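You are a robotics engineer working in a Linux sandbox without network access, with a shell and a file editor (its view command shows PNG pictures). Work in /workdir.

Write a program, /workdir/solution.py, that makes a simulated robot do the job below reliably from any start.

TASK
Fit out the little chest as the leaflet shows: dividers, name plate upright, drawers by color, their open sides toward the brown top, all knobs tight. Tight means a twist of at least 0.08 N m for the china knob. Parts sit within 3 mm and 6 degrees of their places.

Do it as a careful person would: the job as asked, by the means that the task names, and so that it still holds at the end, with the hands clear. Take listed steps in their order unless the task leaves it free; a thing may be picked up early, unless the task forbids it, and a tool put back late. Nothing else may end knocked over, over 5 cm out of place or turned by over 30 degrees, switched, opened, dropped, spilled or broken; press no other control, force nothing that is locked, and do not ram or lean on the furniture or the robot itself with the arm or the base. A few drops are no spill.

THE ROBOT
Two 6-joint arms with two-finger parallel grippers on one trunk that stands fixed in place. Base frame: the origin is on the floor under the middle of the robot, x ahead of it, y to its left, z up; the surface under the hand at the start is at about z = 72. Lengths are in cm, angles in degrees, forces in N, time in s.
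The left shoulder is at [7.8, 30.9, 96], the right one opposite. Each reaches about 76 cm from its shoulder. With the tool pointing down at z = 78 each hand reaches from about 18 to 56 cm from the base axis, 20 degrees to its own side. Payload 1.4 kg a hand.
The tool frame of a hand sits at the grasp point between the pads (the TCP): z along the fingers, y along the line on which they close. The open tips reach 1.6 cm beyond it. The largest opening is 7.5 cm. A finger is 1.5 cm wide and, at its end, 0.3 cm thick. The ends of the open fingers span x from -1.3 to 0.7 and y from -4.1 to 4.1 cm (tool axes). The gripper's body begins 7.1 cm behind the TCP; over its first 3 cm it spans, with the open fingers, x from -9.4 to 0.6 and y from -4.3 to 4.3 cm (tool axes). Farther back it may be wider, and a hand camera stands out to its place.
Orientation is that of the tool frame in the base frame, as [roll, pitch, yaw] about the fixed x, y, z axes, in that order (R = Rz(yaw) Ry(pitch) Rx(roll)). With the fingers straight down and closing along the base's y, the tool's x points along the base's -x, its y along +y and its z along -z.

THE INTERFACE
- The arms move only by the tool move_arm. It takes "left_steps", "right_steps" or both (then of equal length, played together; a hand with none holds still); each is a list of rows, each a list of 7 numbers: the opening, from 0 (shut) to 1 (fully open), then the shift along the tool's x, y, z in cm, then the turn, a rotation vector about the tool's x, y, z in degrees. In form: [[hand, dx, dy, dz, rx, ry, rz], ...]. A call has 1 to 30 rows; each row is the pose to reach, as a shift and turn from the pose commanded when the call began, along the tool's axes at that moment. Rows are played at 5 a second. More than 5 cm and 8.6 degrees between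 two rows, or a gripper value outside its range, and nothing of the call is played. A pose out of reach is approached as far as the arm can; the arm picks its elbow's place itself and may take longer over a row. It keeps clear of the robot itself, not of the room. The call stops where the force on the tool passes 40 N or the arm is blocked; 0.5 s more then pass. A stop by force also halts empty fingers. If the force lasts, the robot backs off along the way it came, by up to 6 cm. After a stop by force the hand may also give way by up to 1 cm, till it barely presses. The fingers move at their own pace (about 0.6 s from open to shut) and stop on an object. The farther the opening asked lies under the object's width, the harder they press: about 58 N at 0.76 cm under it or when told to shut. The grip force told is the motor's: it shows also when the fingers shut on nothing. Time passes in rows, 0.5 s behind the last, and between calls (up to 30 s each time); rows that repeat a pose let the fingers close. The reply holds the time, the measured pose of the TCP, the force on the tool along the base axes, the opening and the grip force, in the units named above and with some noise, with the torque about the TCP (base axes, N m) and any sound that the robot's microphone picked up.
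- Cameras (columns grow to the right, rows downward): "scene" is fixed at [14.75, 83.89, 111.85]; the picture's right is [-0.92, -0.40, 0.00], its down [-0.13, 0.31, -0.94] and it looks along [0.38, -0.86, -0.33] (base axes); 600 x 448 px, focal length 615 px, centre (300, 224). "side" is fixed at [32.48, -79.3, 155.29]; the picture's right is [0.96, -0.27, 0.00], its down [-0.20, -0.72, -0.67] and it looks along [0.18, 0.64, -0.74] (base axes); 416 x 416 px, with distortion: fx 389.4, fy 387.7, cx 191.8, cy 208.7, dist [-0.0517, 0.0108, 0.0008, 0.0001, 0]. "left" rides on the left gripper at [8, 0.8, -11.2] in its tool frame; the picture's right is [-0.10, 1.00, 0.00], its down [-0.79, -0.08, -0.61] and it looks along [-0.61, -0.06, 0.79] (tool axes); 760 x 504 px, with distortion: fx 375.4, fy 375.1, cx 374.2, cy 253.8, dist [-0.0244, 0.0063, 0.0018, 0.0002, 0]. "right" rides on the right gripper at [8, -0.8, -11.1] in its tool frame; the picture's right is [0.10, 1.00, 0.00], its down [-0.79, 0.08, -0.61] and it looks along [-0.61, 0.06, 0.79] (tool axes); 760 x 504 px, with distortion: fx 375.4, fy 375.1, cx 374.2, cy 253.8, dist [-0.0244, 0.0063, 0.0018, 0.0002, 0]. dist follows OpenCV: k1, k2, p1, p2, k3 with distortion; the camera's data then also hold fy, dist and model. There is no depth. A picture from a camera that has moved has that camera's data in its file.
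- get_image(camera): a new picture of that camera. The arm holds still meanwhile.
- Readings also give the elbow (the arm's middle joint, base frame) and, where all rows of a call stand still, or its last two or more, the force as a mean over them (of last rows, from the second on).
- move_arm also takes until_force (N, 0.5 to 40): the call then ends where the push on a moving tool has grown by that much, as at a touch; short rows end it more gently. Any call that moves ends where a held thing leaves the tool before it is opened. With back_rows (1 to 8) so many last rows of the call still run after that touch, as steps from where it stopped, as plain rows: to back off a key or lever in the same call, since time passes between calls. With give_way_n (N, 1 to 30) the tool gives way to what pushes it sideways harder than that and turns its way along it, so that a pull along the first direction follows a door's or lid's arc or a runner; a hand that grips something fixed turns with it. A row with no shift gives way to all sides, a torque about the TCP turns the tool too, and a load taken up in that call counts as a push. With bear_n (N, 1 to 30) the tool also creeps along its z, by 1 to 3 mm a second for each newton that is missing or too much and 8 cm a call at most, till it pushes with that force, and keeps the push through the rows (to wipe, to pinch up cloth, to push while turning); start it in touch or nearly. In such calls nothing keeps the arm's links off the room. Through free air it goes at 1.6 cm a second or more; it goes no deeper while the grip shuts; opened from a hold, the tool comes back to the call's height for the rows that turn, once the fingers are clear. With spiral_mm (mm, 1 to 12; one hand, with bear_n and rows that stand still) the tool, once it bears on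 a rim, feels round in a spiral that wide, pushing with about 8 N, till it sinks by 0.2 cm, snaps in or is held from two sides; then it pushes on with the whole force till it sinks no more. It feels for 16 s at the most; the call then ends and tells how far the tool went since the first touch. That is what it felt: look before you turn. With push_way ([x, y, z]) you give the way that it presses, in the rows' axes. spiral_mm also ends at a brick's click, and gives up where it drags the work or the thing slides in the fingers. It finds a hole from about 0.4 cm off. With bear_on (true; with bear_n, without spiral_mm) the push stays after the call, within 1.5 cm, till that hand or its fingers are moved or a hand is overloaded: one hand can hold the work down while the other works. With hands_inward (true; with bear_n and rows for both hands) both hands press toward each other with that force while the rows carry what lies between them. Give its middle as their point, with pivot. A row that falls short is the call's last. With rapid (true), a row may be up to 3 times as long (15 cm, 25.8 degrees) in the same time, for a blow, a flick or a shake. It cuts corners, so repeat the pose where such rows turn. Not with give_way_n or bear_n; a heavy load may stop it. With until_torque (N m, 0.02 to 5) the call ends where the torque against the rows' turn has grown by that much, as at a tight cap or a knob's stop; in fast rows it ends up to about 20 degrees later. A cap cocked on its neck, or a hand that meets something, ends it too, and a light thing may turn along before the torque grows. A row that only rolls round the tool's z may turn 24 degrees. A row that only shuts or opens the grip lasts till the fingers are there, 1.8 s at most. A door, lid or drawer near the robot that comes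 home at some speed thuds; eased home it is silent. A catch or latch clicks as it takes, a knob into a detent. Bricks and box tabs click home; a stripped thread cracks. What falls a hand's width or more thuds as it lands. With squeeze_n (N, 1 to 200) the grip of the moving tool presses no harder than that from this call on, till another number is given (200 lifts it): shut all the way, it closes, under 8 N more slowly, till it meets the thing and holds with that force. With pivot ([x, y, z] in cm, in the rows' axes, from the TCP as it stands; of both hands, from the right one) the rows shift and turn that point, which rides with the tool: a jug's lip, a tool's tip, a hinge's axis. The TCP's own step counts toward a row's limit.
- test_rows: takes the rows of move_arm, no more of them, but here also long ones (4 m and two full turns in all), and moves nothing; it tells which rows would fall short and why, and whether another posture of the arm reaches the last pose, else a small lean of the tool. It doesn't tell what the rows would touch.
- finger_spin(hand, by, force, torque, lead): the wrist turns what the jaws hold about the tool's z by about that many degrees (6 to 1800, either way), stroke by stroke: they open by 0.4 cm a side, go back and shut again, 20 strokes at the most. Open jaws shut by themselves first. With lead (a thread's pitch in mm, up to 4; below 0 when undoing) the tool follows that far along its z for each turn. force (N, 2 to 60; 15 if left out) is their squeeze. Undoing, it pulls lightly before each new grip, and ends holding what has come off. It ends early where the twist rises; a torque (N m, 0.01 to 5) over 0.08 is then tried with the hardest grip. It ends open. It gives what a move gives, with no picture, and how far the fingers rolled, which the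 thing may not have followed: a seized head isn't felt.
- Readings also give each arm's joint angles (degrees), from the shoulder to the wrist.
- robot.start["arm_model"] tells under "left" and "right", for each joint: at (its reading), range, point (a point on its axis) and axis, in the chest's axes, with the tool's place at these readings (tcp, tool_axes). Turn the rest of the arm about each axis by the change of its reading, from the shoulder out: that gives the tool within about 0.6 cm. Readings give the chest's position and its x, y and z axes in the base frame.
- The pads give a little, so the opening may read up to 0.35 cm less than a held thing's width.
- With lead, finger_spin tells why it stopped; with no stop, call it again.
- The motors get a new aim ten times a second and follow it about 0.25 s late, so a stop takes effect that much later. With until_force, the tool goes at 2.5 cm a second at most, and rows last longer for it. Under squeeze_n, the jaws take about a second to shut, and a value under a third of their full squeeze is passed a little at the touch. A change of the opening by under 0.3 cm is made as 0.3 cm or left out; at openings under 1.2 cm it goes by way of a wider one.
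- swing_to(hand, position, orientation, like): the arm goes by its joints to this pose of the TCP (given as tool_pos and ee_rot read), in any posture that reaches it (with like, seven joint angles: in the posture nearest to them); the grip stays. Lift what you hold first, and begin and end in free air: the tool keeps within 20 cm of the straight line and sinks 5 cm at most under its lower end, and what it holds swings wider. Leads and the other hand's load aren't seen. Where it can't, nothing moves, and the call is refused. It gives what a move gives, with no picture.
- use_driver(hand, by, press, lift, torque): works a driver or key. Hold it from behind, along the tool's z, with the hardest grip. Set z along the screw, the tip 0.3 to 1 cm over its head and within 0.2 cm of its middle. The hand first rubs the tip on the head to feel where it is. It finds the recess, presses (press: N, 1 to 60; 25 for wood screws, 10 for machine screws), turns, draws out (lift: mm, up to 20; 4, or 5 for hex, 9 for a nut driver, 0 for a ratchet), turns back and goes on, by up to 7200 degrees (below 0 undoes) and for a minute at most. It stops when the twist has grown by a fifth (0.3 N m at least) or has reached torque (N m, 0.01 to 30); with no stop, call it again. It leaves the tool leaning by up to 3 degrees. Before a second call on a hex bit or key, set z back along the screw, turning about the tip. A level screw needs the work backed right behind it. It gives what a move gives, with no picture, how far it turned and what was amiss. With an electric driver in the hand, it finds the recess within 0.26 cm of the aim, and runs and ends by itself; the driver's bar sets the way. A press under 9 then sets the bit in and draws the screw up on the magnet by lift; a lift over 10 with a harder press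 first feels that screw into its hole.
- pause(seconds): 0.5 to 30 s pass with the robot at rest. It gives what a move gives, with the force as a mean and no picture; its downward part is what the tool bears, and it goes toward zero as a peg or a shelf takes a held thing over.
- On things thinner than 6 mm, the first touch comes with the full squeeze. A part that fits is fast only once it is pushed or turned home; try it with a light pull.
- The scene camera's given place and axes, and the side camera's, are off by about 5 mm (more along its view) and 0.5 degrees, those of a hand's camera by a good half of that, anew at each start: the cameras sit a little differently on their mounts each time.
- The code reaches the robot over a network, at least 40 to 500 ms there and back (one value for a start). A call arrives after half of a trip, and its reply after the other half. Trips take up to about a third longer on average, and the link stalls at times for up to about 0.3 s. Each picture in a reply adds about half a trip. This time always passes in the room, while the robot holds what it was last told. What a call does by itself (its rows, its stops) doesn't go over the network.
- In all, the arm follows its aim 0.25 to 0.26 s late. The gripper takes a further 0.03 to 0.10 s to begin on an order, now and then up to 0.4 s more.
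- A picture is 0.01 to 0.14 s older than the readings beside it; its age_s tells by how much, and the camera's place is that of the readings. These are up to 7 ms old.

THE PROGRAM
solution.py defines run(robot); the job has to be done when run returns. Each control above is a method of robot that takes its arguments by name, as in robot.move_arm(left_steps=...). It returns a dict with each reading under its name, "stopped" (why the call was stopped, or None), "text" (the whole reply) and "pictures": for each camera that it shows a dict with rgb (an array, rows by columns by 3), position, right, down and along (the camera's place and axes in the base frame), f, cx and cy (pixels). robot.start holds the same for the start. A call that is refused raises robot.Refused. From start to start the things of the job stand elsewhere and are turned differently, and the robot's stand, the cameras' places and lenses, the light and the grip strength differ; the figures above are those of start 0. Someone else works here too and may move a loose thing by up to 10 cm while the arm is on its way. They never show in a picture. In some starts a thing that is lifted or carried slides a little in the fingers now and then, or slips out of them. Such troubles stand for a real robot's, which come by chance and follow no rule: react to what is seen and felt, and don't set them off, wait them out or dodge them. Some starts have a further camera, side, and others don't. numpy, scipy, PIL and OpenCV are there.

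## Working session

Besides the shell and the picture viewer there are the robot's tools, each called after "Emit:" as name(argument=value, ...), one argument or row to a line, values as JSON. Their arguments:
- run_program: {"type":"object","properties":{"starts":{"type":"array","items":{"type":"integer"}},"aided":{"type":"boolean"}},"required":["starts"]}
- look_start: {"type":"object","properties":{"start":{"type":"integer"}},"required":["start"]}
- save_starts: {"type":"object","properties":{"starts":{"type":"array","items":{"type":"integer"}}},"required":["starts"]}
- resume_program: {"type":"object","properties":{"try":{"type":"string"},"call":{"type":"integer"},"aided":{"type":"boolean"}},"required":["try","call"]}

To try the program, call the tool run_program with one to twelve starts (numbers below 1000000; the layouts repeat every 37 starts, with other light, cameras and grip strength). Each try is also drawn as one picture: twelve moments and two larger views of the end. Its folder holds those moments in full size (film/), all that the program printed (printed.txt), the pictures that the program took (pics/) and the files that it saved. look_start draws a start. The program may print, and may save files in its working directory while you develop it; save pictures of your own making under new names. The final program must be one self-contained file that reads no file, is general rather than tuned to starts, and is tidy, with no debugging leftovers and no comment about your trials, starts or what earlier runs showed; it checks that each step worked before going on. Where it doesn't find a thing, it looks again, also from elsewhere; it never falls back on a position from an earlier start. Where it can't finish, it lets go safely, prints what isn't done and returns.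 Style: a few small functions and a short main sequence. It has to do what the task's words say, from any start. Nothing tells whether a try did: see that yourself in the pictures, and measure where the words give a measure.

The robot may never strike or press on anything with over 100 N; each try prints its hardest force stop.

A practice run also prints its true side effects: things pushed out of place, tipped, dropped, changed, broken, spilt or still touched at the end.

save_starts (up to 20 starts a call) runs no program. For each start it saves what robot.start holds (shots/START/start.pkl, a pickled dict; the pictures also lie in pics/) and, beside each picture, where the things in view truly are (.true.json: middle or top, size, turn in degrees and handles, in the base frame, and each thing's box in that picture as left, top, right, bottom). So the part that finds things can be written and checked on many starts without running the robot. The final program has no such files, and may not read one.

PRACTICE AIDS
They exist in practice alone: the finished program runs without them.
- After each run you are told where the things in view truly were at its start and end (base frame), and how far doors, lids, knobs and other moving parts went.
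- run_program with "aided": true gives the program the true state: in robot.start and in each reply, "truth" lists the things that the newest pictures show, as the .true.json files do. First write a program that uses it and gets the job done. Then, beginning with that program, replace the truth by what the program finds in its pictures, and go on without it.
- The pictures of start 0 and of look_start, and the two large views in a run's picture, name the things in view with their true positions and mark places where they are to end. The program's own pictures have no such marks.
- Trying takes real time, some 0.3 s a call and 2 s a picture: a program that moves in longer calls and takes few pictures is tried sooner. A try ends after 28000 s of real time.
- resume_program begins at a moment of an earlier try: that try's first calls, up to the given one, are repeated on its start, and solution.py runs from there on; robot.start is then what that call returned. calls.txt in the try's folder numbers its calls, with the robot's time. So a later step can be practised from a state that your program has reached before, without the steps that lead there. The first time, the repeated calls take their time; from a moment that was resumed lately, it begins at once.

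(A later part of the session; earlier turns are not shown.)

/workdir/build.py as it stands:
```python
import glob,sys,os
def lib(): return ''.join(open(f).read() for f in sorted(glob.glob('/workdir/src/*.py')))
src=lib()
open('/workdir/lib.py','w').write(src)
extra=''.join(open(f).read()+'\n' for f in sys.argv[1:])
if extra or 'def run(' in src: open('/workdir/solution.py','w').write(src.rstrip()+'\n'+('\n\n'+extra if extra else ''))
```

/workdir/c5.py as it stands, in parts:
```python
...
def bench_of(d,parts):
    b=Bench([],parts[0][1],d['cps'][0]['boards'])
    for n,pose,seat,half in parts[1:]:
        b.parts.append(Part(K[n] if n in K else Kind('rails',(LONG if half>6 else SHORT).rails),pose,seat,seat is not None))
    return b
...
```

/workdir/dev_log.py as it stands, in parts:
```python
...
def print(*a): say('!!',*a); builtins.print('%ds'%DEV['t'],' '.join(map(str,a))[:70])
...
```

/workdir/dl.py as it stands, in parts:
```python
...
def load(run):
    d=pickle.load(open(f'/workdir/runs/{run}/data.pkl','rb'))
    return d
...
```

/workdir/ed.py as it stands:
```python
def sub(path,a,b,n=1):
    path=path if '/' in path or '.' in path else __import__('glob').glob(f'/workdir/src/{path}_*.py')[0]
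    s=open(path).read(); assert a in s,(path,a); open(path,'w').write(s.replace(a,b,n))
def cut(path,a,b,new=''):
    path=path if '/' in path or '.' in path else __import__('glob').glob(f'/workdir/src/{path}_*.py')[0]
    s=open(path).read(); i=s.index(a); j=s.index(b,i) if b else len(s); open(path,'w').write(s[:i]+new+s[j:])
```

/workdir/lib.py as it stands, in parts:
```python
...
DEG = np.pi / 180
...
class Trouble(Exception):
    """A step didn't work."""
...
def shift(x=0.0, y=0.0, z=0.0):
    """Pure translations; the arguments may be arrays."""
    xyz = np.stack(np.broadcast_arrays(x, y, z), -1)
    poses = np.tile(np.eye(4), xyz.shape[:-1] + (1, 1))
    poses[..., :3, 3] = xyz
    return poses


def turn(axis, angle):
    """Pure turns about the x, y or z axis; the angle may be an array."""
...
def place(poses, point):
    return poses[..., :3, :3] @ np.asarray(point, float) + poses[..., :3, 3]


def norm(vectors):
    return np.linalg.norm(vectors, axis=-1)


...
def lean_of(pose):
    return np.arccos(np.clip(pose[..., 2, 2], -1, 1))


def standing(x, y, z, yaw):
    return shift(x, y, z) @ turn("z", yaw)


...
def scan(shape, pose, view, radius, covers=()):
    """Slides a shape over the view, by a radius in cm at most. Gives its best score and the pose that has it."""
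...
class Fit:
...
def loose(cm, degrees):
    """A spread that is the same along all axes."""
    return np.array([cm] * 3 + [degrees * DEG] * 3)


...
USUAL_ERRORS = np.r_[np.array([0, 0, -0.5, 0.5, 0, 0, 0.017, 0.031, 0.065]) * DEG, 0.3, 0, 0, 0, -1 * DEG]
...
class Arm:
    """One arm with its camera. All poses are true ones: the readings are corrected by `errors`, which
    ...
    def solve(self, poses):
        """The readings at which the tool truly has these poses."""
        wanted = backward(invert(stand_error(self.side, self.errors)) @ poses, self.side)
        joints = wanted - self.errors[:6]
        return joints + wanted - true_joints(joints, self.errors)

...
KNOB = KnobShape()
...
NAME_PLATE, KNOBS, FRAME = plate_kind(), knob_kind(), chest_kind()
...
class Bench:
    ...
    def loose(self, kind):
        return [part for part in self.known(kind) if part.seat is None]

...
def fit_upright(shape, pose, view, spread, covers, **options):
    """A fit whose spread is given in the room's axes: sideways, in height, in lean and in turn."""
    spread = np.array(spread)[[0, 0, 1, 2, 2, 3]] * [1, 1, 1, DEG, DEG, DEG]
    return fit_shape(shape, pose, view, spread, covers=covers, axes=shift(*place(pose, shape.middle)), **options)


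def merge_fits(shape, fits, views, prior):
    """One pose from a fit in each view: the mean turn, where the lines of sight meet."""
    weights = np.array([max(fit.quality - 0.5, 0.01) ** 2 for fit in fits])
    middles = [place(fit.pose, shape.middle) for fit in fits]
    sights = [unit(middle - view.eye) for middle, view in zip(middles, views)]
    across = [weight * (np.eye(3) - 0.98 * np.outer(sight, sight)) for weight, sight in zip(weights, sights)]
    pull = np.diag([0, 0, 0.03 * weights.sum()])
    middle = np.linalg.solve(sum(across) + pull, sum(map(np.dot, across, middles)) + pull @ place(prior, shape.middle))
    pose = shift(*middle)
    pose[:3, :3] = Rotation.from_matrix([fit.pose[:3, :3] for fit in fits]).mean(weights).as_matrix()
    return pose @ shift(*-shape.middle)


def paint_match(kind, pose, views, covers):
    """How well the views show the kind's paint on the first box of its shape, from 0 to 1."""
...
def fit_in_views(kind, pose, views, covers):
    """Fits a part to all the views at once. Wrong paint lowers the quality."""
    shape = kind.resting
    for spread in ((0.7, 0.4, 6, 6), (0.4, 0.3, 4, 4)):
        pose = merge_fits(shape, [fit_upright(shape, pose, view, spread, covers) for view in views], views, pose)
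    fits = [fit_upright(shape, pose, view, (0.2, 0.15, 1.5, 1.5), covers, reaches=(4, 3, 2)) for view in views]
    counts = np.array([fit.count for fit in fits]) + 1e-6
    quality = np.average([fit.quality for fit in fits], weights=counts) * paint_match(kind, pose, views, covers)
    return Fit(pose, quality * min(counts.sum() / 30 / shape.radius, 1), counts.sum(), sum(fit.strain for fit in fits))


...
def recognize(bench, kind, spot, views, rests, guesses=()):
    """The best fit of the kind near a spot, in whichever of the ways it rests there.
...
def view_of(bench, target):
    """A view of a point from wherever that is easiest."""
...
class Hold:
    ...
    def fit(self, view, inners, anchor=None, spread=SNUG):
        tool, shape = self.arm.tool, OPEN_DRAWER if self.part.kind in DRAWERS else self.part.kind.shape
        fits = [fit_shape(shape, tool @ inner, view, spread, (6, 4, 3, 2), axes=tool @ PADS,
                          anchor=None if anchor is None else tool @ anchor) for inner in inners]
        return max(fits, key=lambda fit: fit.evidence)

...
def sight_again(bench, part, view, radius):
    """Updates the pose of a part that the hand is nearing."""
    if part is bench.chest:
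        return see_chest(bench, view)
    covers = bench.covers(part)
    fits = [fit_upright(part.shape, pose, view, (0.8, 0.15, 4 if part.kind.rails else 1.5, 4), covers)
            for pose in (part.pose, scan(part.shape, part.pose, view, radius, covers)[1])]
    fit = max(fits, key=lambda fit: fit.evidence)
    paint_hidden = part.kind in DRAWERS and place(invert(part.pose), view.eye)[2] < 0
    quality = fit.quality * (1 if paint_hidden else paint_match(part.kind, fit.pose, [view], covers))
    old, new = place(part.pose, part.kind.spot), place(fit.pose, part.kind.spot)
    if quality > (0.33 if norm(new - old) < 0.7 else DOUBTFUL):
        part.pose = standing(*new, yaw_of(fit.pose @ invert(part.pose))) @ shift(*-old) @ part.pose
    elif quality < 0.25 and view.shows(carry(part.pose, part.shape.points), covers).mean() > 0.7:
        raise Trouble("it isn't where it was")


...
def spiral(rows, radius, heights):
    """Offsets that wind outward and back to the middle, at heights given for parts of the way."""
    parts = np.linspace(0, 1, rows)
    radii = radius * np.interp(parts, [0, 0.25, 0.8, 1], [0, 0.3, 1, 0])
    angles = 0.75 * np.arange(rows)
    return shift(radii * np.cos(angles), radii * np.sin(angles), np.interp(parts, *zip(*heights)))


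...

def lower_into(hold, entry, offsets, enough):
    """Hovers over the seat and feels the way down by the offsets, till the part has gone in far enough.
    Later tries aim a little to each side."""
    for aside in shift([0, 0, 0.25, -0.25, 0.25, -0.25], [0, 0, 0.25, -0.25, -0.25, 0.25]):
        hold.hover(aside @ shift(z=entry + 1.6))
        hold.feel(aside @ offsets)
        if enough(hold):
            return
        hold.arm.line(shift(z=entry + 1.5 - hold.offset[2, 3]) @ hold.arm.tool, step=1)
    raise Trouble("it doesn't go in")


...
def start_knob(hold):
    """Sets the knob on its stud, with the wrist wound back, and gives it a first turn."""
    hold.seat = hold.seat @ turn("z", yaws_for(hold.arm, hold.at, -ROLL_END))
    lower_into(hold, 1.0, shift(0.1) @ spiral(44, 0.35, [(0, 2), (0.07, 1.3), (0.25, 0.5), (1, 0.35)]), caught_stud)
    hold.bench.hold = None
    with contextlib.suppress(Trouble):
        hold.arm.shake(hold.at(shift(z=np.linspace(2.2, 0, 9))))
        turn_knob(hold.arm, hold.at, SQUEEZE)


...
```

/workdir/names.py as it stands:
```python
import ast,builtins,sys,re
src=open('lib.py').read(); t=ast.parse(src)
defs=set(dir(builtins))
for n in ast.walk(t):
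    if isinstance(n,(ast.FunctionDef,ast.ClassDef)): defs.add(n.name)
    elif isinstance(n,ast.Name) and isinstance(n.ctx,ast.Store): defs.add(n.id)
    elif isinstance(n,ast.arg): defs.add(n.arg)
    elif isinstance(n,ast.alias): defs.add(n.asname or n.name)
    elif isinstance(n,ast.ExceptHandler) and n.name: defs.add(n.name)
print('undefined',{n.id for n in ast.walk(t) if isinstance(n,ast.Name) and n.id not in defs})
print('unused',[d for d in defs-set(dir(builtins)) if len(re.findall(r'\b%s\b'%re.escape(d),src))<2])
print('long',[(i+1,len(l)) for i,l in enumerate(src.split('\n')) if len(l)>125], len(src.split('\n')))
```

View /workdir/v/m.png

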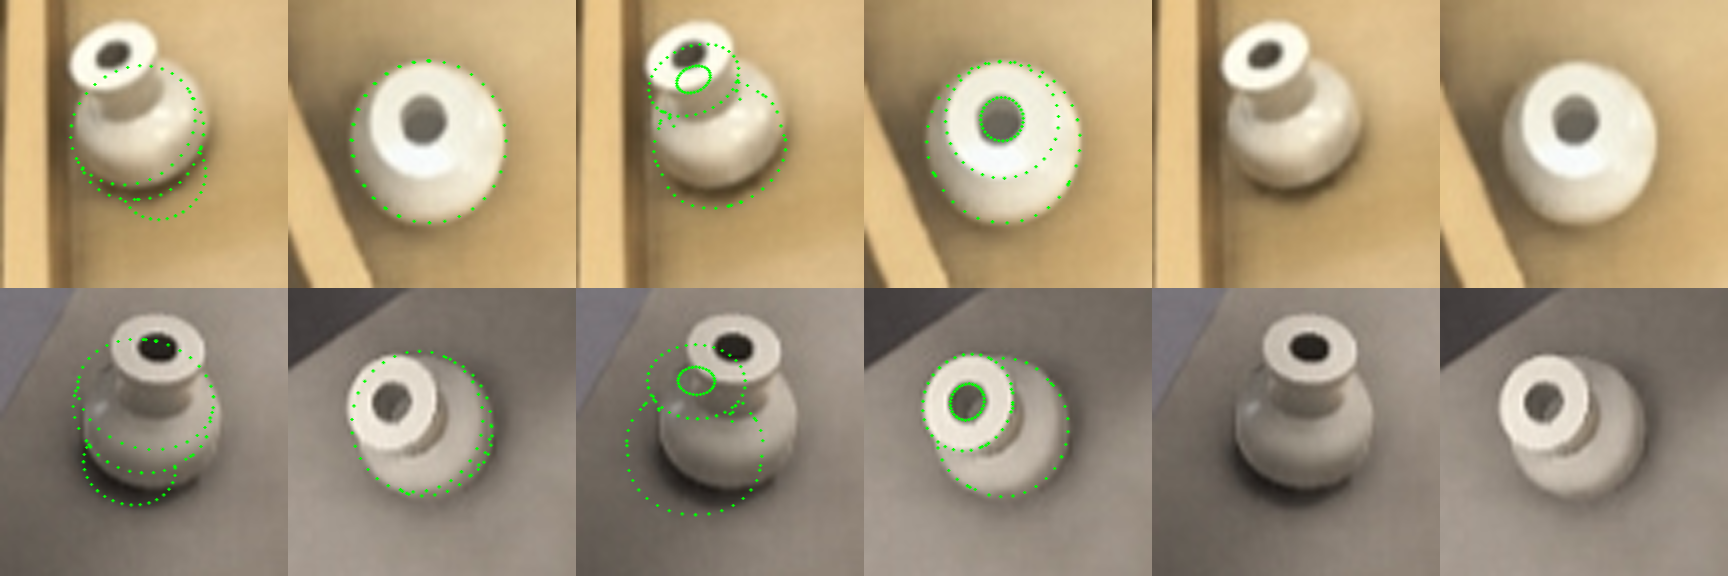

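```bash
cd /workdir && cat > t22.py <<'EOF'
from c5 import *
import lib,glob,re
old=lib.fit_in_views
def fit_nearby(shape, pose, view, radius, spread, covers):
    fits = [fit_upright(shape, one, view, spread, covers) for one in (pose, scan(shape, pose, view, radius, covers)[1])]
    return max(fits, key=lambda fit: fit.evidence)
def new(kind, pose, views, covers):
    shape = kind.resting
    for spread in ((0.7, 0.4, 6, 6), (0.4, 0.3, 4, 4)):
        pose = merge_fits(shape, [fit_nearby(shape, pose, view, spread[0], spread, covers) for view in views], views, pose)
    fits = [fit_upright(shape, pose, view, (0.2, 0.15, 1.5, 1.5), covers, reaches=(4, 3, 2)) for view in views]
    counts = np.array([fit.count for fit in fits]) + 1e-6
    quality = np.average([fit.quality for fit in fits], weights=counts) * paint_match(kind, pose, views, covers)
    return Fit(pose, quality * min(counts.sum() / 30 / shape.radius, 1), counts.sum(), sum(fit.strain for fit in fits))
T=[0,0]
for run in sys.argv[1:]:
    d=load(run); L=open('runs/%s/log.txt'%run).read()
    for m in re.finditer(r'close q(\S+) vote \S+ pics (\[.+\])',L):
        idx=eval(m[2]); e=d['log'][idx[0]]
        if e['fits'][0][0]!='KNOB': continue
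        V=[]
        for i in idx:
            e=d['log'][i]; v=view_of(d,e); v.white=d['white'][e['h']]; V.append(v)
        P=e['fits'][0][1]; b=bench_of(d,e['parts'])
        part=min(b.loose(KNOBS),key=lambda p:norm(p.middle-place(P,KNOB.middle))); b.parts.remove(part); o=[]
        for k,f in enumerate((old,new)):
            lib.fit_in_views=f; t=time.time(); r=recognize(b,KNOBS,place(part.pose,KNOBS.spot),V,KNOBS.rests,[part.pose]); T[k]+=time.time()-t; o.append(r)
        print(run,idx,'run l%d'%(lean_of(P)/DEG),m[1],*['| l%d q%.2f z%.2f'%(lean_of(r.pose)/DEG,r.quality,place(r.pose,KNOB.middle)[2]) for r in o],'d%.2f'%norm(place(o[0].pose,KNOB.middle)-place(o[1].pose,KNOB.middle)),'CHANGED' if abs(lean_of(o[1].pose)-lean_of(P))>.5 else '',flush=True)
print(T)
EOF
python t22.py 042_start148 042_start155 042_start160 042_start162
```

```text
042_start148 [174, 175] run l74 0.17 | l73 q0.18 z73.66 | l75 q0.25 z74.09 d1.53 
042_start148 [176, 177] run l5 0.84 | l5 q0.85 z74.50 | l5 q0.85 z74.47 d0.03 
042_start148 [196, 197] run l4 0.89 | l3 q0.90 z73.64 | l4 q0.91 z73.64 d0.00 
042_start148 [216, 217] run l5 0.83 | l5 q0.82 z73.33 | l5 q0.83 z73.33 d0.00 
042_start148 [236, 237] run l76 0.13 | l75 q0.16 z73.81 | l71 q0.18 z75.09 d1.32 
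042_start148 [238, 239] run l2 0.89 | l2 q0.87 z74.29 | l2 q0.87 z74.29 d0.00 
042_start148 [258, 259] run l7 0.77 | l178 q0.85 z74.18 | l178 q0.86 z74.16 d0.02 CHANGED
042_start148 [289, 290] run l1 0.88 | l1 q0.87 z73.88 | l1 q0.87 z73.89 d0.02 
042_start148 [309, 310] run l178 0.95 | l178 q0.95 z72.96 | l178 q0.95 z72.96 d0.00 
042_start148 [315, 316] run l70 0.86 | l70 q0.86 z74.07 | l70 q0.86 z74.07 d0.00 
042_start148 [321, 322] run l1 0.82 | l1 q0.82 z73.49 | l1 q0.82 z73.49 d0.00 
042_start155 [140, 141] run l2 0.72 | l2 q0.71 z73.64 | l2 q0.71 z73.64 d0.00 
042_start155 [164, 165] run l6 0.77 | l7 q0.77 z73.63 | l10 q0.78 z73.56 d0.08 
042_start155 [184, 185] run l2 0.87 | l1 q0.86 z74.47 | l1 q0.86 z74.47 d0.01 
042_start155 [204, 205] run l5 0.69 | l5 q0.69 z72.97 | l178 q0.87 z73.30 d0.34 CHANGED
042_start155 [235, 236] run l6 0.81 | l4 q0.80 z74.74 | l3 q0.82 z74.73 d0.01 
042_start155 [255, 256] run l1 0.87 | l1 q0.89 z74.74 | l1 q0.89 z74.74 d0.00 
042_start155 [261, 262] run l6 0.85 | l5 q0.83 z73.57 | l5 q0.83 z73.57 d0.00 
042_start155 [281, 282] run l178 0.89 | l178 q0.89 z73.02 | l178 q0.89 z73.01 d0.01 
042_start155 [287, 288] run l76 0.49 | l73 q0.89 z73.27 | l73 q0.88 z73.27 d0.00 
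042_start155 [289, 290] run l70 0.80 | l70 q0.80 z73.14 | l70 q0.80 z73.14 d0.00 
042_start155 [295, 296] run l71 0.97 | l71 q0.97 z73.18 | l72 q0.96 z73.20 d0.02 
042_start155 [301, 302] run l0 0.71 | l0 q0.70 z73.42 | l0 q0.70 z73.40 d0.02 
042_start160 [168, 169] run l1 0.75 | l1 q0.74 z73.48 | l1 q0.74 z73.48 d0.00 
042_start160 [188, 189] run l179 0.80 | l179 q0.80 z73.03 | l179 q0.79 z73.02 d0.03 
042_start160 [193, 194] run l8 0.75 | l8 q0.77 z74.45 | l7 q0.78 z74.45 d0.01 
042_start160 [224, 225] run l0 0.76 | l0 q0.75 z74.41 | l0 q0.75 z74.42 d0.02 
042_start160 [244, 245] run l6 0.80 | l6 q0.81 z74.33 | l6 q0.81 z74.33 d0.00 
042_start160 [264, 265] run l70 0.81 | l70 q0.78 z74.29 | l70 q0.79 z74.29 d0.00 
042_start160 [270, 271] run l8 0.73 | l8 q0.72 z73.46 | l7 q0.73 z73.49 d0.04 
042_start160 [301, 302] run l2 0.69 | l3 q0.69 z73.41 | l3 q0.69 z73.41 d0.00 
042_start160 [321, 322] run l177 0.64 | l177 q0.63 z73.11 | l177 q0.67 z73.09 d0.02 
042_start160 [327, 328] run l69 0.76 | l68 q0.77 z74.12 | l68 q0.77 z74.12 d0.00 
042_start160 [333, 334] run l2 0.71 | l2 q0.73 z73.45 | l2 q0.73 z73.46 d0.01 
042_start160 [353, 354] run l7 0.77 | l7 q0.78 z73.33 | l7 q0.78 z73.36 d0.03 
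042_start162 [151, 152] run l179 0.90 | l179 q0.91 z73.07 | l179 q0.91 z73.04 d0.03 
042_start162 [157, 158] run l68 0.90 | l67 q0.90 z74.22 | l67 q0.90 z74.22 d0.00 
042_start162 [163, 164] run l6 0.85 | l6 q0.85 z73.54 | l6 q0.84 z73.54 d0.00 
042_start162 [194, 195] run l6 0.80 | l5 q0.81 z73.61 | l5 q0.81 z73.61 d0.00 
042_start162 [214, 215] run l2 0.80 | l4 q0.81 z73.41 | l4 q0.81 z73.41 d0.00 
042_start162 [220, 221] run l1 0.83 | l2 q0.83 z73.40 | l1 q0.85 z73.42 d0.03 
042_start162 [240, 241] run l4 0.79 | l4 q0.81 z74.54 | l4 q0.82 z74.55 d0.01 
042_start162 [260, 261] run l7 0.79 | l7 q0.80 z74.25 | l6 q0.80 z74.22 d0.03 
042_start162 [280, 281] run l3 0.82 | l3 q0.82 z74.26 | l3 q0.82 z74.26 d0.00 
042_start162 [304, 305] run l6 0.83 | l6 q0.83 z73.58 | l6 q0.84 z73.60 d0.02 
[33.76033926010132, 39.34042286872864]
```

```bash
cd /workdir && grep -A36 "pics \[193, 194\]" runs/042_start160/log.txt | cut -c1-150; echo; grep -A30 "pics \[163, 164\]" runs/042_start162/log.txt | cut -c1-150; echo; grep -A16 "pics \[194, 195\]" runs/042_start162/log.txt | cut -c1-150
```

```text
722/1358s  close q0.75 vote inf pics [193, 194]
722/1358s LOCATE knob [31.3 -9.7 74.3] l0 y0 
722/1358s  plan left w2.3 slant11 lean0 roll87 room23 -> SEAT [37.3 14.7] l0
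727/1370s   sight #195 [-0.14 -0.02  0.09] paint 0.98
729/1371s   sight #196 [-0.05  0.01  0.08] paint 0.96
731/1377s   grasped [ 0.04 -0.03  0.06  0.02 -0.1  -0.09] gap 2.16
734/1379s   held #197 q[0.67 0.71] [-0.1 -0.  -0.  -0.2  0.6  0. ] gap 2.16
739/1390s     front q0.93 [ 0.03 -0.02  0.08]
739/1390s    #198 off [-0.36  0.12  2.97 -0.68 -1.16 -0.81] cq0.64 [ 0.2 -0.2  0.2] q[0.75] [-0.   0.  -0.   0.1 -0.7  0. ] 
741/1396s     front q0.75 [ 0.03 -0.02  0.09]
741/1396s    #199 off [ 0.1  -0.04  2.38  0.41  0.91  0.19] cq0.68 [-0.1  0.  -0.2] q[0.7] [-0.1 -0.   0.  -0.3  0.2  0. ] 
744/1406s    #200 off [ 0.26  0.06  0.86 -0.01 -0.35 -0.09] cq0.62 [-0.  -0.1 -0.1]  
746/1410s    #201 off [ 0.   -0.12  2.59 -0.09  0.08  0.13] cq0.68 [0.  0.1 0.1]  
746/1410s   HEIGHT #201 green drawer 0.12 
749/1412s     front q0.64 [ 0.04 -0.02  0.06]
749/1412s    #202 off [-0.02 -0.11  2.64 -0.5  -0.74  0.09] cq0.67 [0.1 0.  0.1] q[0.68 0.69] [-0.   0.  -0.   0.1 -0.7 -0. ] 
751/1419s     front q0.78 [ 0.03 -0.04  0.09]
751/1419s    #203 off [0.17 0.11 2.57 0.56 1.01 0.15] cq0.69 [-0.1  0.  -0.1] q[0.71] [-0.1 -0.   0.  -0.3  0.3  0. ] 
754/1429s    #204 off [-0.02 -0.    0.86  0.07  0.03  0.04] cq0.63 [ 0.1 -0.1 -0. ]  
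756/1433s    #205 off [ 0.02 -0.03  2.57 -0.11  0.09  0.02] cq0.67 [-0.   0.1  0. ]  
756/1433s   HEIGHT #205 green drawer 0.06 
759/1435s     front q0.61 [ 0.08 -0.04  0.04]
759/1435s    #206 off [ 0.06  0.24  2.47  0.03 -1.12 -0.06] cq0.66 [ 0.1 -0.   0.1] q[0.69] [-0.   0.  -0.   0.  -0.6  0. ] 
761/1440s     front q0.80 [ 0.08 -0.05  0.07]
761/1440s    #207 off [0.47 0.26 2.55 0.31 0.66 0.52] cq0.69 [-0.1  0.  -0. ] q[0.64 0.66] [-0.1 -0.   0.  -0.2  0.2  0. ] 
764/1452s    #208 off [ 0.37  0.08  0.88  0.16  0.19 -0.04] cq0.68 [-0.1 -0.  -0.2]  
766/1455s    #209 off [-0.09 -0.16  2.65 -0.48 -0.04  0.05] cq0.69 [-0.  0.  0.]  
766/1455s   HEIGHT #209 green drawer 0.11 
769/1458s     front q0.53 [ 0.07 -0.04  0.01]
769/1458s    #210 off [-0.14 -0.19  2.76 -1.04 -0.87  0.02] cq0.68 [-0.   0.  -0.1] q[0.68] [-0.   0.  -0.   0.3 -0.7 -0. ] 
771/1463s     front q0.51 [ 0.08 -0.02 -0.01]
771/1463s    #211 off [-0.34 -0.27  2.59 -0.09 -0.38 -0.16] cq0.70 [0.1 0.  0. ] q[0.74] [ 0.   0.  -0.   0.3 -1.1 -0. ] 
774/1474s    #212 off [-0.42 -0.11  1.01  0.18  0.13 -0.41] cq0.64 [ 0.1 -0.1  0.2]  
776/1477s    #213 off [-0.08  0.05  2.56 -0.16  0.24 -0.07] cq0.68 [-0.1  0.1 -0.2]  
776/1477s   HEIGHT #213 green drawer 0.04 
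779/1479s     front q0.60 [ 0.09 -0.04  0.03]
779/1479s    #214 off [-0.1  -0.14  2.63  0.07  1.53 -0.04] cq0.69 [0.2 0.1 0.1] q[0.7] [-0.1 -0.   0.  -0.1  0.1  0. ] 

585/1093s  close q0.85 vote inf pics [163, 164]
585/1093s LOCATE knob [36.4 23.7 73.4] l0 y0 
585/1093s  plan left w2.3 slant11 lean0 roll-15 room45 -> SEAT [29.9 12.1] l0
590/1102s   sight #165 [0.08 0.17 0.04] paint 0.99
592/1103s   sight #166 [-0.    0.03  0.08] paint 0.98
594/1109s   grasped [ 0.1  -0.01  0.09  0.12  0.22  0.01] gap 2.16
597/1112s   held #167 q[0.69] [-0.2 -0.  -0.   0.1  0.1 -0. ] gap 2.16
601/1117s     front q0.86 [ 0.   -0.04  0.04]
601/1117s    #168 off [-0.12 -0.    2.98  0.21  0.58  0.15] cq0.97 [ 0.1 -0.  -0.1] q[0.64 0.67] [-0.2 -0.  -0.1 -0.3 -0.   0. ] 
603/1124s     front q0.86 [ 0.01 -0.05  0.03]
603/1124s    #169 off [ 0.24  0.13  2.28 -0.25 -0.52 -0.2 ] cq0.96 [ 0. -0.  0.] q[0.72] [-0.3 -0.   0.1  0.3 -0.3 -0. ] 
606/1135s    #170 off [ 0.01  0.06  0.77 -0.23  0.17 -0.11] cq0.91 [0.1 0.1 0.1]  
608/1138s    #171 off [-0.02  0.05  2.46  0.4   0.04  0.15] cq0.93 [-0.1 -0.1 -0.1]  
608/1138s   HEIGHT #171 red drawer 0.15 
611/1141s     front q0.65 [ 0.02 -0.07  0.08]
611/1141s    #172 off [-0.01 -0.05  2.41  0.11 -0.11  0.15] cq0.90 [-0.  -0.  -0.1] q[0.69] [-0.3 -0.   0.1  0.4 -0.5 -0. ] 
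613/1146s     front q0.52 [ 0.03 -0.06  0.07]
613/1146s    #173 off [-0.25 -0.01  2.71  0.76  0.34 -0.02] cq0.93 [0.  0.1 0.2] q[0.71] [-0.1 -0.  -0.2 -0.3 -0.2  0. ] 
616/1157s    #174 off [ 0.04  0.09  0.95  0.04  0.07 -0.31] cq0.93 [0.1 0.  0. ]  
618/1161s    #175 off [ 0.03  0.04  2.45  0.5  -0.1   0.02] cq0.94 [-0.1 -0.1 -0.2]  
618/1161s   HEIGHT #175 red drawer 0.16 
621/1163s     front q0.51 [ 0.03 -0.11  0.09]
621/1163s    #176 off [ 0.1   0.19  2.43  0.33 -0.3  -0.12] cq0.94 [0.  0.1 0.2] q[0.69] [-0.1  0.  -0.2 -0.1 -0.4  0. ] 
623/1169s     front q0.53 [ 0.03 -0.11  0.1 ]
623/1169s    #177 off [0.27 0.38 2.51 0.45 0.21 0.35] cq0.92 [-0.1 -0.  -0.1] q[0.67 0.66] [-0.1 -0.  -0.2 -0.3 -0.3  0. ] 
626/1181s    #178 off [ 0.25  0.15  0.91 -0.34  0.37 -0.33] cq0.93 [0.1 0.  0.1]  
628/1184s    #179 off [ 0.04 -0.01  2.49  0.44 -0.07 -0.14] cq0.95 [-0.1 -0.1 -0.1]  
628/1184s   HEIGHT #179 red drawer 0.14 
631/1187s     front q0.56 [ 0.04 -0.11  0.08]
631/1187s    #180 off [ 0.08  0.02  2.32 -0.17 -0.02 -0.15] cq0.95 [-0.1 -0.  -0.1] q[0.74] [-0.2 -0.   0.1  0.2 -0.3 -0. ] 
633/1193s     front q0.61 [ 0.04 -0.11  0.08]

683/1290s  close q0.80 vote inf pics [194, 195]
683/1290s LOCATE knob [42.6 -2.8 73.4] l0 y0 
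683/1290s  plan left w2.3 slant11 lean0 roll52 room19 -> SEAT [35.7 11.7] l0
688/1297s   sight #196 [0.06 0.07 0.04] paint 0.98
690/1298s   sight #197 [-0.12 -0.14  0.03] paint 0.95
692/1304s   grasped [-0.04  0.11  0.   -0.19 -0.09  0.13] gap 2.14
695/1307s   held #198 q[0.59 0.67] [ 0.   0.  -0.  -0.   0.1  0. ] gap 2.14
700/1317s     front q0.74 [ 0.01 -0.03  0.04]
700/1317s    #199 off [-0.43  0.19  3.08 -0.18  1.19 -0.89] cq0.96 [0.2 0.2 0.4] q[0.69] [-0.  -0.   0.   0.   0.4 -0. ] 
702/1323s     front q0.86 [ 0.02 -0.03  0.03]
702/1323s    #200 off [ 0.12  0.06  2.53  0.11 -0.03  0.24] cq0.92 [-0.1 -0.1 -0.2] q[0.72] [-0.  -0.   0.   0.1  0.3 -0. ] 
705/1333s    #201 off [ 0.07  0.02  0.63  0.17 -0.27 -0.17] cq0.94 [0.1 0.  0. ]  
707/1337s    #202 off [ 0.12 -0.    2.5   0.12 -0.08 -0.18] cq0.93 [-0. -0.  0.]  
707/1337s   HEIGHT #202 yellow drawer 1.97 
709/1347s     stroke to 105 tz 0.08 F [-3.2, 2.1, 5.1]
709/1347s   let go tz 0.08 [-3.2, 2.1, 5.1]
715/1361s     regrip #203 cq0.91 [0.  0.1 0.1] [-0.05  0.03 -0.06] gap 2.16 
```

```bash
cd /workdir && cat > t23.py <<'EOF'
import glob,re,numpy as np,collections
C=collections.Counter()
for r in sorted(glob.glob('runs/03[6-9]_start*'))+sorted(glob.glob('runs/04*_start*')):
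    L=open(r+'/log.txt').read(); out=[]
    for blk in re.split(r'\d+/\d+s CP \d+ ',L)[1:]:
        if blk.split('\n')[0]!='knob': continue
        loc=re.findall(r'LOCATE knob (\[.*?\]) l(\d+)',blk); H=re.findall(r'HEIGHT #\d+ (\w+) drawer (\S+)',blk)
        plan=re.findall(r'plan (\w+) w\S+ slant\d+ lean\S+ roll(\S+) .*SEAT',blk)
        feels=len(re.findall(r'front q',blk))
        if not plan or not feels: continue
        ok="doesn't go in" not in blk
        C[len(loc)>1,ok,min(len(H),3)]+=1
        out.append('%s %s%s r%s %s n%d%s'%(re.sub(' +',' ',loc[-1][0]),'>'.join(l for _,l in loc),plan[-1][0][0],plan[-1][1],H[0][0] if H else '',len(H),'' if ok else ' FAIL'))
    if any('FAIL' in o or 'n1' not in o for o in out): print(r,*out,sep='\n   ')
for k in sorted(C): print('turned,ok,tries',k,C[k])
EOF
python t23.py
```

```text
runs/038_start100
   [32.3 -5.5 73.4] 0l r21 red n5
   [39.5 -7.2 73.4] 0l r-51 yellow n2
   [40. -4.2 73.4] 66>0l r29 green n1
   [ 34.7 -18.9 74.3] 0r r19 pink n1
   [ 41.7 -18.9 74.3] 0r r15 teal n2
   [33. -7.5 73.4] 0>0l r20 grey n1
runs/038_start102
   [ 51.3 -14.1 73.4] 0r r-57 red n1
   [ 39.5 -19.4 74.3] 0r r19 yellow n1
   [ 51.3 -23.9 74.3] 0r r7 green n1
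   [ 43.8 -18.5 74.3] 0r r17 pink n2
   [ 42.3 -24.4 74.3] 0r r9 teal n2
   [ 29.7 -28.4 73.4] 0r r-72 grey n1
runs/038_start106
   [ 36.3 -18.1 74.3] 77>69>0r r24 red n1
   [ 30.9 -21.2 73.4] 0r r62 yellow n3
   [ 51.6 -18.3 74.3] 0r r16 green n2
   [ 44.5 -23.9 74.3] 0r r12 pink n1
   [ 40.3 -26.5 74.3] 0r r9 teal n1
   [ 51.5 -23.9 74.3] 0r r10 grey n1
runs/038_start108
   [44.1 -9.2 73.4] 0r r91 red n1
   [49.1 -8.2 73.4] 0r r28 yellow n1
   [ 44.1 -19. 74.3] 0r r16 green n1
   [ 51.1 -18.9 74.3] 0r r15 pink n1
   [ 28.6 -22.3 73.4] 0r r-55 teal n1
   [50.8 2.7 73.4] 177>73>68>0l r8 grey n2
runs/038_start109
   [36.4 -0.3 73.4] 0l r50 red n1
   [36.6 -8.8 73.4] 0l r25 yellow n1
   [48.1 -8.2 73.4] 0r r27 green n1
   [40.2 -4. 73.4] 0>0l r92 pink n1
   [39.8 -3.9 73.4] 0>0l r92 teal n5 FAIL
   [36.7 -4.4 73.4] 0>0l r48 grey n1
   [43.7 -4. 73.4] 0l r-43 teal n1
runs/038_start78
   [ 32.7 -14.5 74.3] 0r r30 yellow n1
   [ 41.4 -13.9 74.3] 0r r27 green n1
   [ 24.4 -15.3 74.3] 0l r9 pink n1
   [29.9 -0.3 73.4] 73>70>0l r85 teal n2
   [ 36.2 -11. 74.3] 0l r-54 grey n2
   [25.6 38.3 74.3] 0l r-56 red n1
runs/038_start85
   [30.8 -7.5 73.4] 0r r2 red n2
   [41.4 -6.9 73.4] 0l r-64 yellow n2
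   [24.6 -7.6 73.4] 0l r15 green n1
   [ 34.7 -19. 74.3] 0r r21 pink n1
   [ 41.7 -19.2 74.3] 0r r17 teal n1
   [36.3 -7.5 73.4] 0>0l r-49 grey n1
runs/039_start89
   [ 40.8 -11.7 73.4] 0r r84 red n1
   [ 48.7 -11.4 73.4] 0r r20 yellow n1
   [ 41.7 -17.2 74.3] 0r r17 green n1
   [ 42.2 -23.3 74.3] 0r r8 pink n1
   [ 51.7 -22.3 74.3] 0r r8 teal n2
   [ 28.5 -32. 73.4] 0r r-63 grey n1
runs/040_start119
   [ 45.3 -19. 73.4] 0r r12 red n1
   [ 35.6 -18.2 73.4] 0r r-60 yellow n1
   [ 56.3 -18.8 73.4] 0r r10 green n3
   [ 33.9 -28. 73.4] 0r r80 pink n1
   [ 47.3 -31.3 74.3] 0r r-4 teal n1
   [ 52.3 -33. 74.3] 0r r-84 grey n3
runs/040_start130
   [31.1 -2.3 73.4] 0l r28 red n1
   [46.7 -1.4 73.4] 0l r20 yellow n1
   [41.1 -6.5 74.3] 0l r-45 green n2
   [ 45.1 -12.3 74.3] 0r r25 pink n1
   [47. -0.6 73.4] 0>0l r-37 teal n2
   [39.8 38.1 74.3] 0l r11 grey n1
runs/040_start132
   [ 36.3 -11. 73.4] 0>0l r45 red n1
   [ 50.7 -16.2 73.4] 0r r14 yellow n1
   [ 44.8 -20.9 74.3] 0r r11 green n1
   [ 41.2 -29. 74.3] 0r r-37 pink n1
   [ 51.3 -28.4 74.3] 0r r0 teal n2
   [ 55.2 -28.9 74.3] 0r r1 grey n1
runs/040_start133
   [38.2 -0.4 73.4] 0l r33 red n1
   [30.5 -8.4 73.4] 0l r99 yellow n2
   [46.1 -7.5 74.3] 0r r28 green n1
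   [46.9 -0.6 73.4] 0>0l r19 pink n1
   [47. -0.2 73.4] 0>0l r40 teal n3
   [ 50.9 -14.1 74.3] 0r r17 grey n1
runs/040_start134
   [45.6 -9.1 73.4] 0r r89 red n1
   [ 46.1 -18.2 74.3] 0r r-20 yellow n1
   [40. -7.6 73.4] 70>70>0l r51 green n1
   [ 38.6 -21.9 74.3] 0r r-41 pink n2
   [40.3 -7.7 73.4] 71>70>0l r52 teal n2
   [47.4 31.2 74.3] 0l r-18 grey n1
runs/041_start114
   [44.2 -3.2 73.4] 0l r-62  n0
   [40.1 -4. 73.4] 0>0l r14 yellow n2
   [40. -4.2 73.4] 71>71>0l r93 red n1
runs/041_start127
   [ 38.6 -21.3 73.4] 0r r95 yellow n2
   [ 47. -11.5 73.4] 67>0r r64 red n1
runs/042_start148
   [ 42.3 -25.7 74.3] 0r r2 red n1
   [ 49.9 -24.9 73.4] 0r r85 yellow n1
   [ 54.4 -23.1 73.4] 0r r5 green n1
   [ 47.1 -33.8 74.3] 0r r-6 pink n1
   [ 57.8 -33.9 74.3] 0r r-7 teal n6 FAIL
   [ 32.7 -39.1 73.4] 0r r56 grey n1
   [ 46.7 -22.1 73.4] 178>70>0r r-30 teal n1
runs/042_start150
   [ 32.3 -12.6 73.4] 0l r-96 red n1
   [ 46.6 -12.7 73.4] 0r r22 yellow n1
   [ 38.5 -23.3 74.3] 0r r11 green n1
   [ 32.6 -11. 73.4] 0>0l r63 pink n1
   [ 50.3 -27.3 74.3] 0r r-75 teal n1
   [ 39.9 -11.1 73.4] 0r r27 grey n2
runs/042_start153
   [41.9 -7.9 73.4] 0l r49 red n1
   [32.9 -7.8 73.4] 0>0l r61 yellow n1
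   [29.4 -8. 73.4] 0>0l r57 green n1
   [ 39.2 -22.2 74.3] 0r r-90 pink n1
   [ 47. -21.7 74.3] 0r r-50 teal n1
   [ 29.8 -22.3 74.3] 0r r-23 grey n2
runs/042_start154
   [55. -9.3 73.4] 0r r42 red n1
   [ 38.9 -13.3 73.4] 0r r-50 yellow n2
   [43.4 20.3 73.4] 0>0>0l r-90 green n2
   [ 43.5 -19.3 74.3] 0r r-42 pink n1
   [54.1 17.5 73.4] 0>0>0l r-90 teal n1
   [54. 17.7 73.4] 0>0>0l r-91 grey n1
runs/042_start155
   [37.1 -8.2 73.4] 0l r30 red n2
   [27.6 -8.6 73.4] 0r r-52 yellow n1
   [ 46.1 -11.2 74.3] 0r r24 green n1
   [ 23.3 -16.1 73.4] 0l r11 pink n6 FAIL
   [ 39.4 -21.5 74.3] 0r r-63 teal n1
   [39.9 -7.3 73.4] 0>0l r32 grey n1
   [47.2 13.9 73.4] 178>70>71>0l r-19 pink n2
runs/042_start158
   [36.1 17.1 73.4] 0>0l r-22 red n2
   [ 44. -18.1 74.3] 0r r19 yellow n1
   [ 29.3 -18.5 73.4] 0r r-31 green n1
   [ 45.5 -22.3 74.3] 0r r11 pink n1
   [ 50.9 -23.7 74.3] 0r r9 teal n1
   [ 29. -23.3 73.4] 0r r-40 grey n1
runs/042_start160
   [40.3 -1.3 73.4] 0r r79 red n1
   [31.3 -9.7 74.3] 0l r87 green n6 FAIL
   [ 34.6 -13.8 74.3] 0r r30 pink n1
   [ 41.6 -13.9 74.3] 0r r25 teal n1
   [26.2 20.2 73.4] 70>0l r56 grey n6 FAIL
   [47.1 -0.5 73.4] 0l r-29 yellow n1
   [43.7 -0.6 73.4] 177>69>0l r-92 green n1
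   [46.8 20.3 73.4] 0l r-7 grey n1
runs/042_start162
   [36.4 23.7 73.4] 179>68>0l r-15 red n6 FAIL
   [42.6 -2.8 73.4] 0l r52 yellow n1
   [36.2 -3.9 73.4] 0>0l r-52 green n1
   [ 39.9 -11.3 74.3] 0r r22 pink n1
   [ 45.2 -13.4 74.3] 0r r18 teal n1
   [ 50.7 -12.4 74.3] 0r r17 grey n2
   [36.2 23.8 73.4] 0l r-73 red n2
turned,ok,tries (False, False, 3) 3
turned,ok,tries (False, True, 0) 1
turned,ok,tries (False, True, 1) 93
turned,ok,tries (False, True, 2) 20
turned,ok,tries (False, True, 3) 4
turned,ok,tries (True, False, 3) 3
turned,ok,tries (True, True, 1) 22
turned,ok,tries (True, True, 2) 8
turned,ok,tries (True, True, 3) 1
```

```bash
cd /workdir && cat /tmp/bash_jobs.1000/c7022663baa9/stdout; cat t20b.txt | wc -l
```

```text
12
```

```bash
cd /workdir && cat > e52.py <<'EOF'
from ed import *
sub('60','''def merge_fits(''','''def fit_nearby(shape, pose, view, radius, spread, covers):
    """The better of two fits: from the pose, and from the place within a radius at which the shape matches best."""
    fits = [fit_upright(shape, one, view, spread, covers) for one in (pose, scan(shape, pose, view, radius, covers)[1])]
    return max(fits, key=lambda fit: fit.evidence)


def merge_fits(''')
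sub('60','''[fit_upright(shape, pose, view, spread, covers) for view in views], views, pose)''','''[fit_nearby(shape, pose, view, spread[0], spread, covers) for view in views], views, pose)''')
cut('80','''    fits = [fit_upright(part.shape, pose, view, (0.8''','''    paint_hidden =''','''    fit = fit_nearby(part.shape, part.pose, view, radius, (0.8, 0.15, 4 if part.kind.rails else 1.5, 4), covers)
''')
sub('85','''def lower_into(hold, entry, offsets, enough):''','''def lower_into(hold, entry, offsets, enough, twist=0.0):''')
sub('85','''Later tries aim a little to each side."""''','''Later tries aim a little to each side, and each turns the part further by the twist."""''')
sub('85','''hold.arm.tool, step=1)
    raise Trouble("it doesn't go in")''','''hold.arm.tool, step=1)
        hold.seat = hold.seat @ turn("z", twist)
    raise Trouble("it doesn't go in")''')
sub('85','''    lower_into(hold, 1.0, shift(0.1) @ spiral(44, 0.35, [(0, 2), (0.07, 1.3), (0.25, 0.5), (1, 0.35)]), caught_stud)
''','''    offsets = shift(0.1) @ spiral(44, 0.35, [(0, 2), (0.07, 1.3), (0.25, 0.5), (1, 0.35)])
    lower_into(hold, 1.0, offsets, caught_stud, -20 * DEG)
''')
EOF
python e52.py && python build.py dev_log.py && python names.py; cat t14.py; cat t12.py | head -40; python - <<'EOF'
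from lib import *
a=Arm.__new__(Arm); a.side=1; a.errors=USUAL_ERRORS
for y in (0,-20): print(a.solve(standing(36,10,79,y*DEG)@KNOBS.grips[0].pose)[5]/DEG)
EOF
```

```text
undefined set()
unused ['run']
long [] 2186
from c5 import *
for run in sys.argv[1:]:
    d=load(run); cp=d['cps'][0]
    E=[e for e in d['log'] if e['call']<=cp['call'] and e['masked']]
    V=[view_of(d,e) for e in E]
    for v,e in zip(V,E): v.white=d['white'][e['h']]
    b=Bench([],cp['parts'][0][1],cp['boards']); t=time.time()
    for k in KINDS: find_parts(b,k,V)
    old=bench_of(d,cp['parts'])
    print(run,len(V),len(b.parts),len(old.parts),'%.0fs'%(time.time()-t),[(p.kind.name,round(x,1)) for p in b.parts for x in [min([norm(p.middle-o.middle) for o in old.known(p.kind)] or [99])] if x>0.4])
from c5 import *
CASES=[('041_start136','red drawer',[158,159]),('041_start136','red drawer',[160,161,162,163]),('041_start136','grey drawer',[203,204]),('041_start136','grey drawer',[205,206,207,208]),('041_start136','grey drawer',[205,206,207,208,209,210,211,212]),('041_start127','teal drawer',[148,149]),('041_start147','teal drawer',[200,201]),('041_start147','teal drawer',[202,203,204,205]),('041_start147','teal drawer',[278,279,280,281]),('041_start147','green drawer',[185,186]),('041_start147','green drawer',[239,240]),('040_start129','yellow drawer',[168,169]),('040_start129','yellow drawer',[205,206])]
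if __name__=='__main__':
  for run,name,idx in CASES:
    d=load(run); kind=K[name]
    V=[view_of(d,d['log'][i]) for i in idx]
    for v,i in zip(V,idx): v.white=d['white'][d['log'][i]['h']]
    b=bench_of(d,[p for p in d['log'][idx[0]]['parts'] if p[0]!=name]); b.strayed.add(kind); t=time.time()
    T=[(t_['centre'],round(t_['yaw']),round(t_['tilt'])) for t_ in d['log'][idx[0]]['truth'] or [] if t_['name'].split()[0]==name.split()[0]]
    print(run,name,idx,T)
    print('  spots',[s.tolist() for s in paint_spots(b,kind,V)[:30] if vacant(b,kind,s)][:6])
    find_parts(b,kind,V)
    for p in b.known(kind):
        b.parts.remove(p)
        f=recognize(b,kind,place(p.pose,kind.spot),best_views(V,p.middle,4,b.covers()),kind.rests[:1],[p.pose])
        print('  ->',p.middle,round(yaw_of(p.pose)/DEG),round(lean_of(p.pose)/DEG),'q%.2f'%f.quality)
    print('  %.0fs'%(time.time()-t))
-32.90601340322421
-13.51331398262016
```

```bash
cd /workdir && python t14.py 042_start148 042_start155 042_start160 042_start162 042_start149 2>&1 | tail; python t12.py 2>&1 | grep -v spots | cut -c1-150
```

```text
042_start148 28 17 17 38s [('short divider', np.float64(0.9)), ('short divider', np.float64(1.2))]
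042_start155 28 17 17 52s []
042_start160 28 17 17 67s []
042_start162 28 17 17 50s [('short divider', np.float64(0.5))]
042_start149 28 17 17 58s []
041_start136 red drawer [158, 159] [([46.6, -0.7, 79.2], 9, 111)]
  -> [42.73 -7.83 77.07] 136 132 q0.00
  23s
041_start136 red drawer [160, 161, 162, 163] [([46.6, -0.7, 79.2], 9, 111)]
  38s
041_start136 grey drawer [203, 204] [([36.1, 28.6, 75.0], -49, 161)]
  20s
041_start136 grey drawer [205, 206, 207, 208] [([36.1, 28.6, 75.0], -49, 161)]
  -> [39.87  7.07 79.52] 129 98 q0.58
  20s
041_start136 grey drawer [205, 206, 207, 208, 209, 210, 211, 212] [([36.1, 28.6, 75.0], -49, 161)]
  -> [ 74.55 -12.81  74.77] 84 28 q0.64
  36s
041_start127 teal drawer [148, 149] [([35.0, -3.8, 78.9], -115, 38)]
  -> [33.24 -3.81 80.16] 67 38 q0.56
  22s
041_start147 teal drawer [200, 201] [([41.2, 22.9, 75.0], -66, 161)]
  0s
041_start147 teal drawer [202, 203, 204, 205] [([41.2, 22.9, 75.0], -66, 161)]
  -> [41.53 22.91 75.56] 114 160 q0.73
  15s
041_start147 teal drawer [278, 279, 280, 281] [([41.2, 22.9, 75.0], -66, 161)]
  -> [41.31 23.02 75.79] -66 162 q0.73
  12s
041_start147 green drawer [185, 186] [([48.5, 26.4, 75.0], -33, 158)]
  -> [48.91 26.84 75.61] 147 159 q0.69
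  11s
041_start147 green drawer [239, 240] [([25.5, 20.2, 75.1], -89, 0)]
  12s
040_start129 yellow drawer [168, 169] []
  -> [50.65 21.54 75.4 ] -75 41 q0.77
  12s
040_start129 yellow drawer [205, 206] []
  -> [50.66 21.47 75.38] 105 42 q0.83
  11s
```

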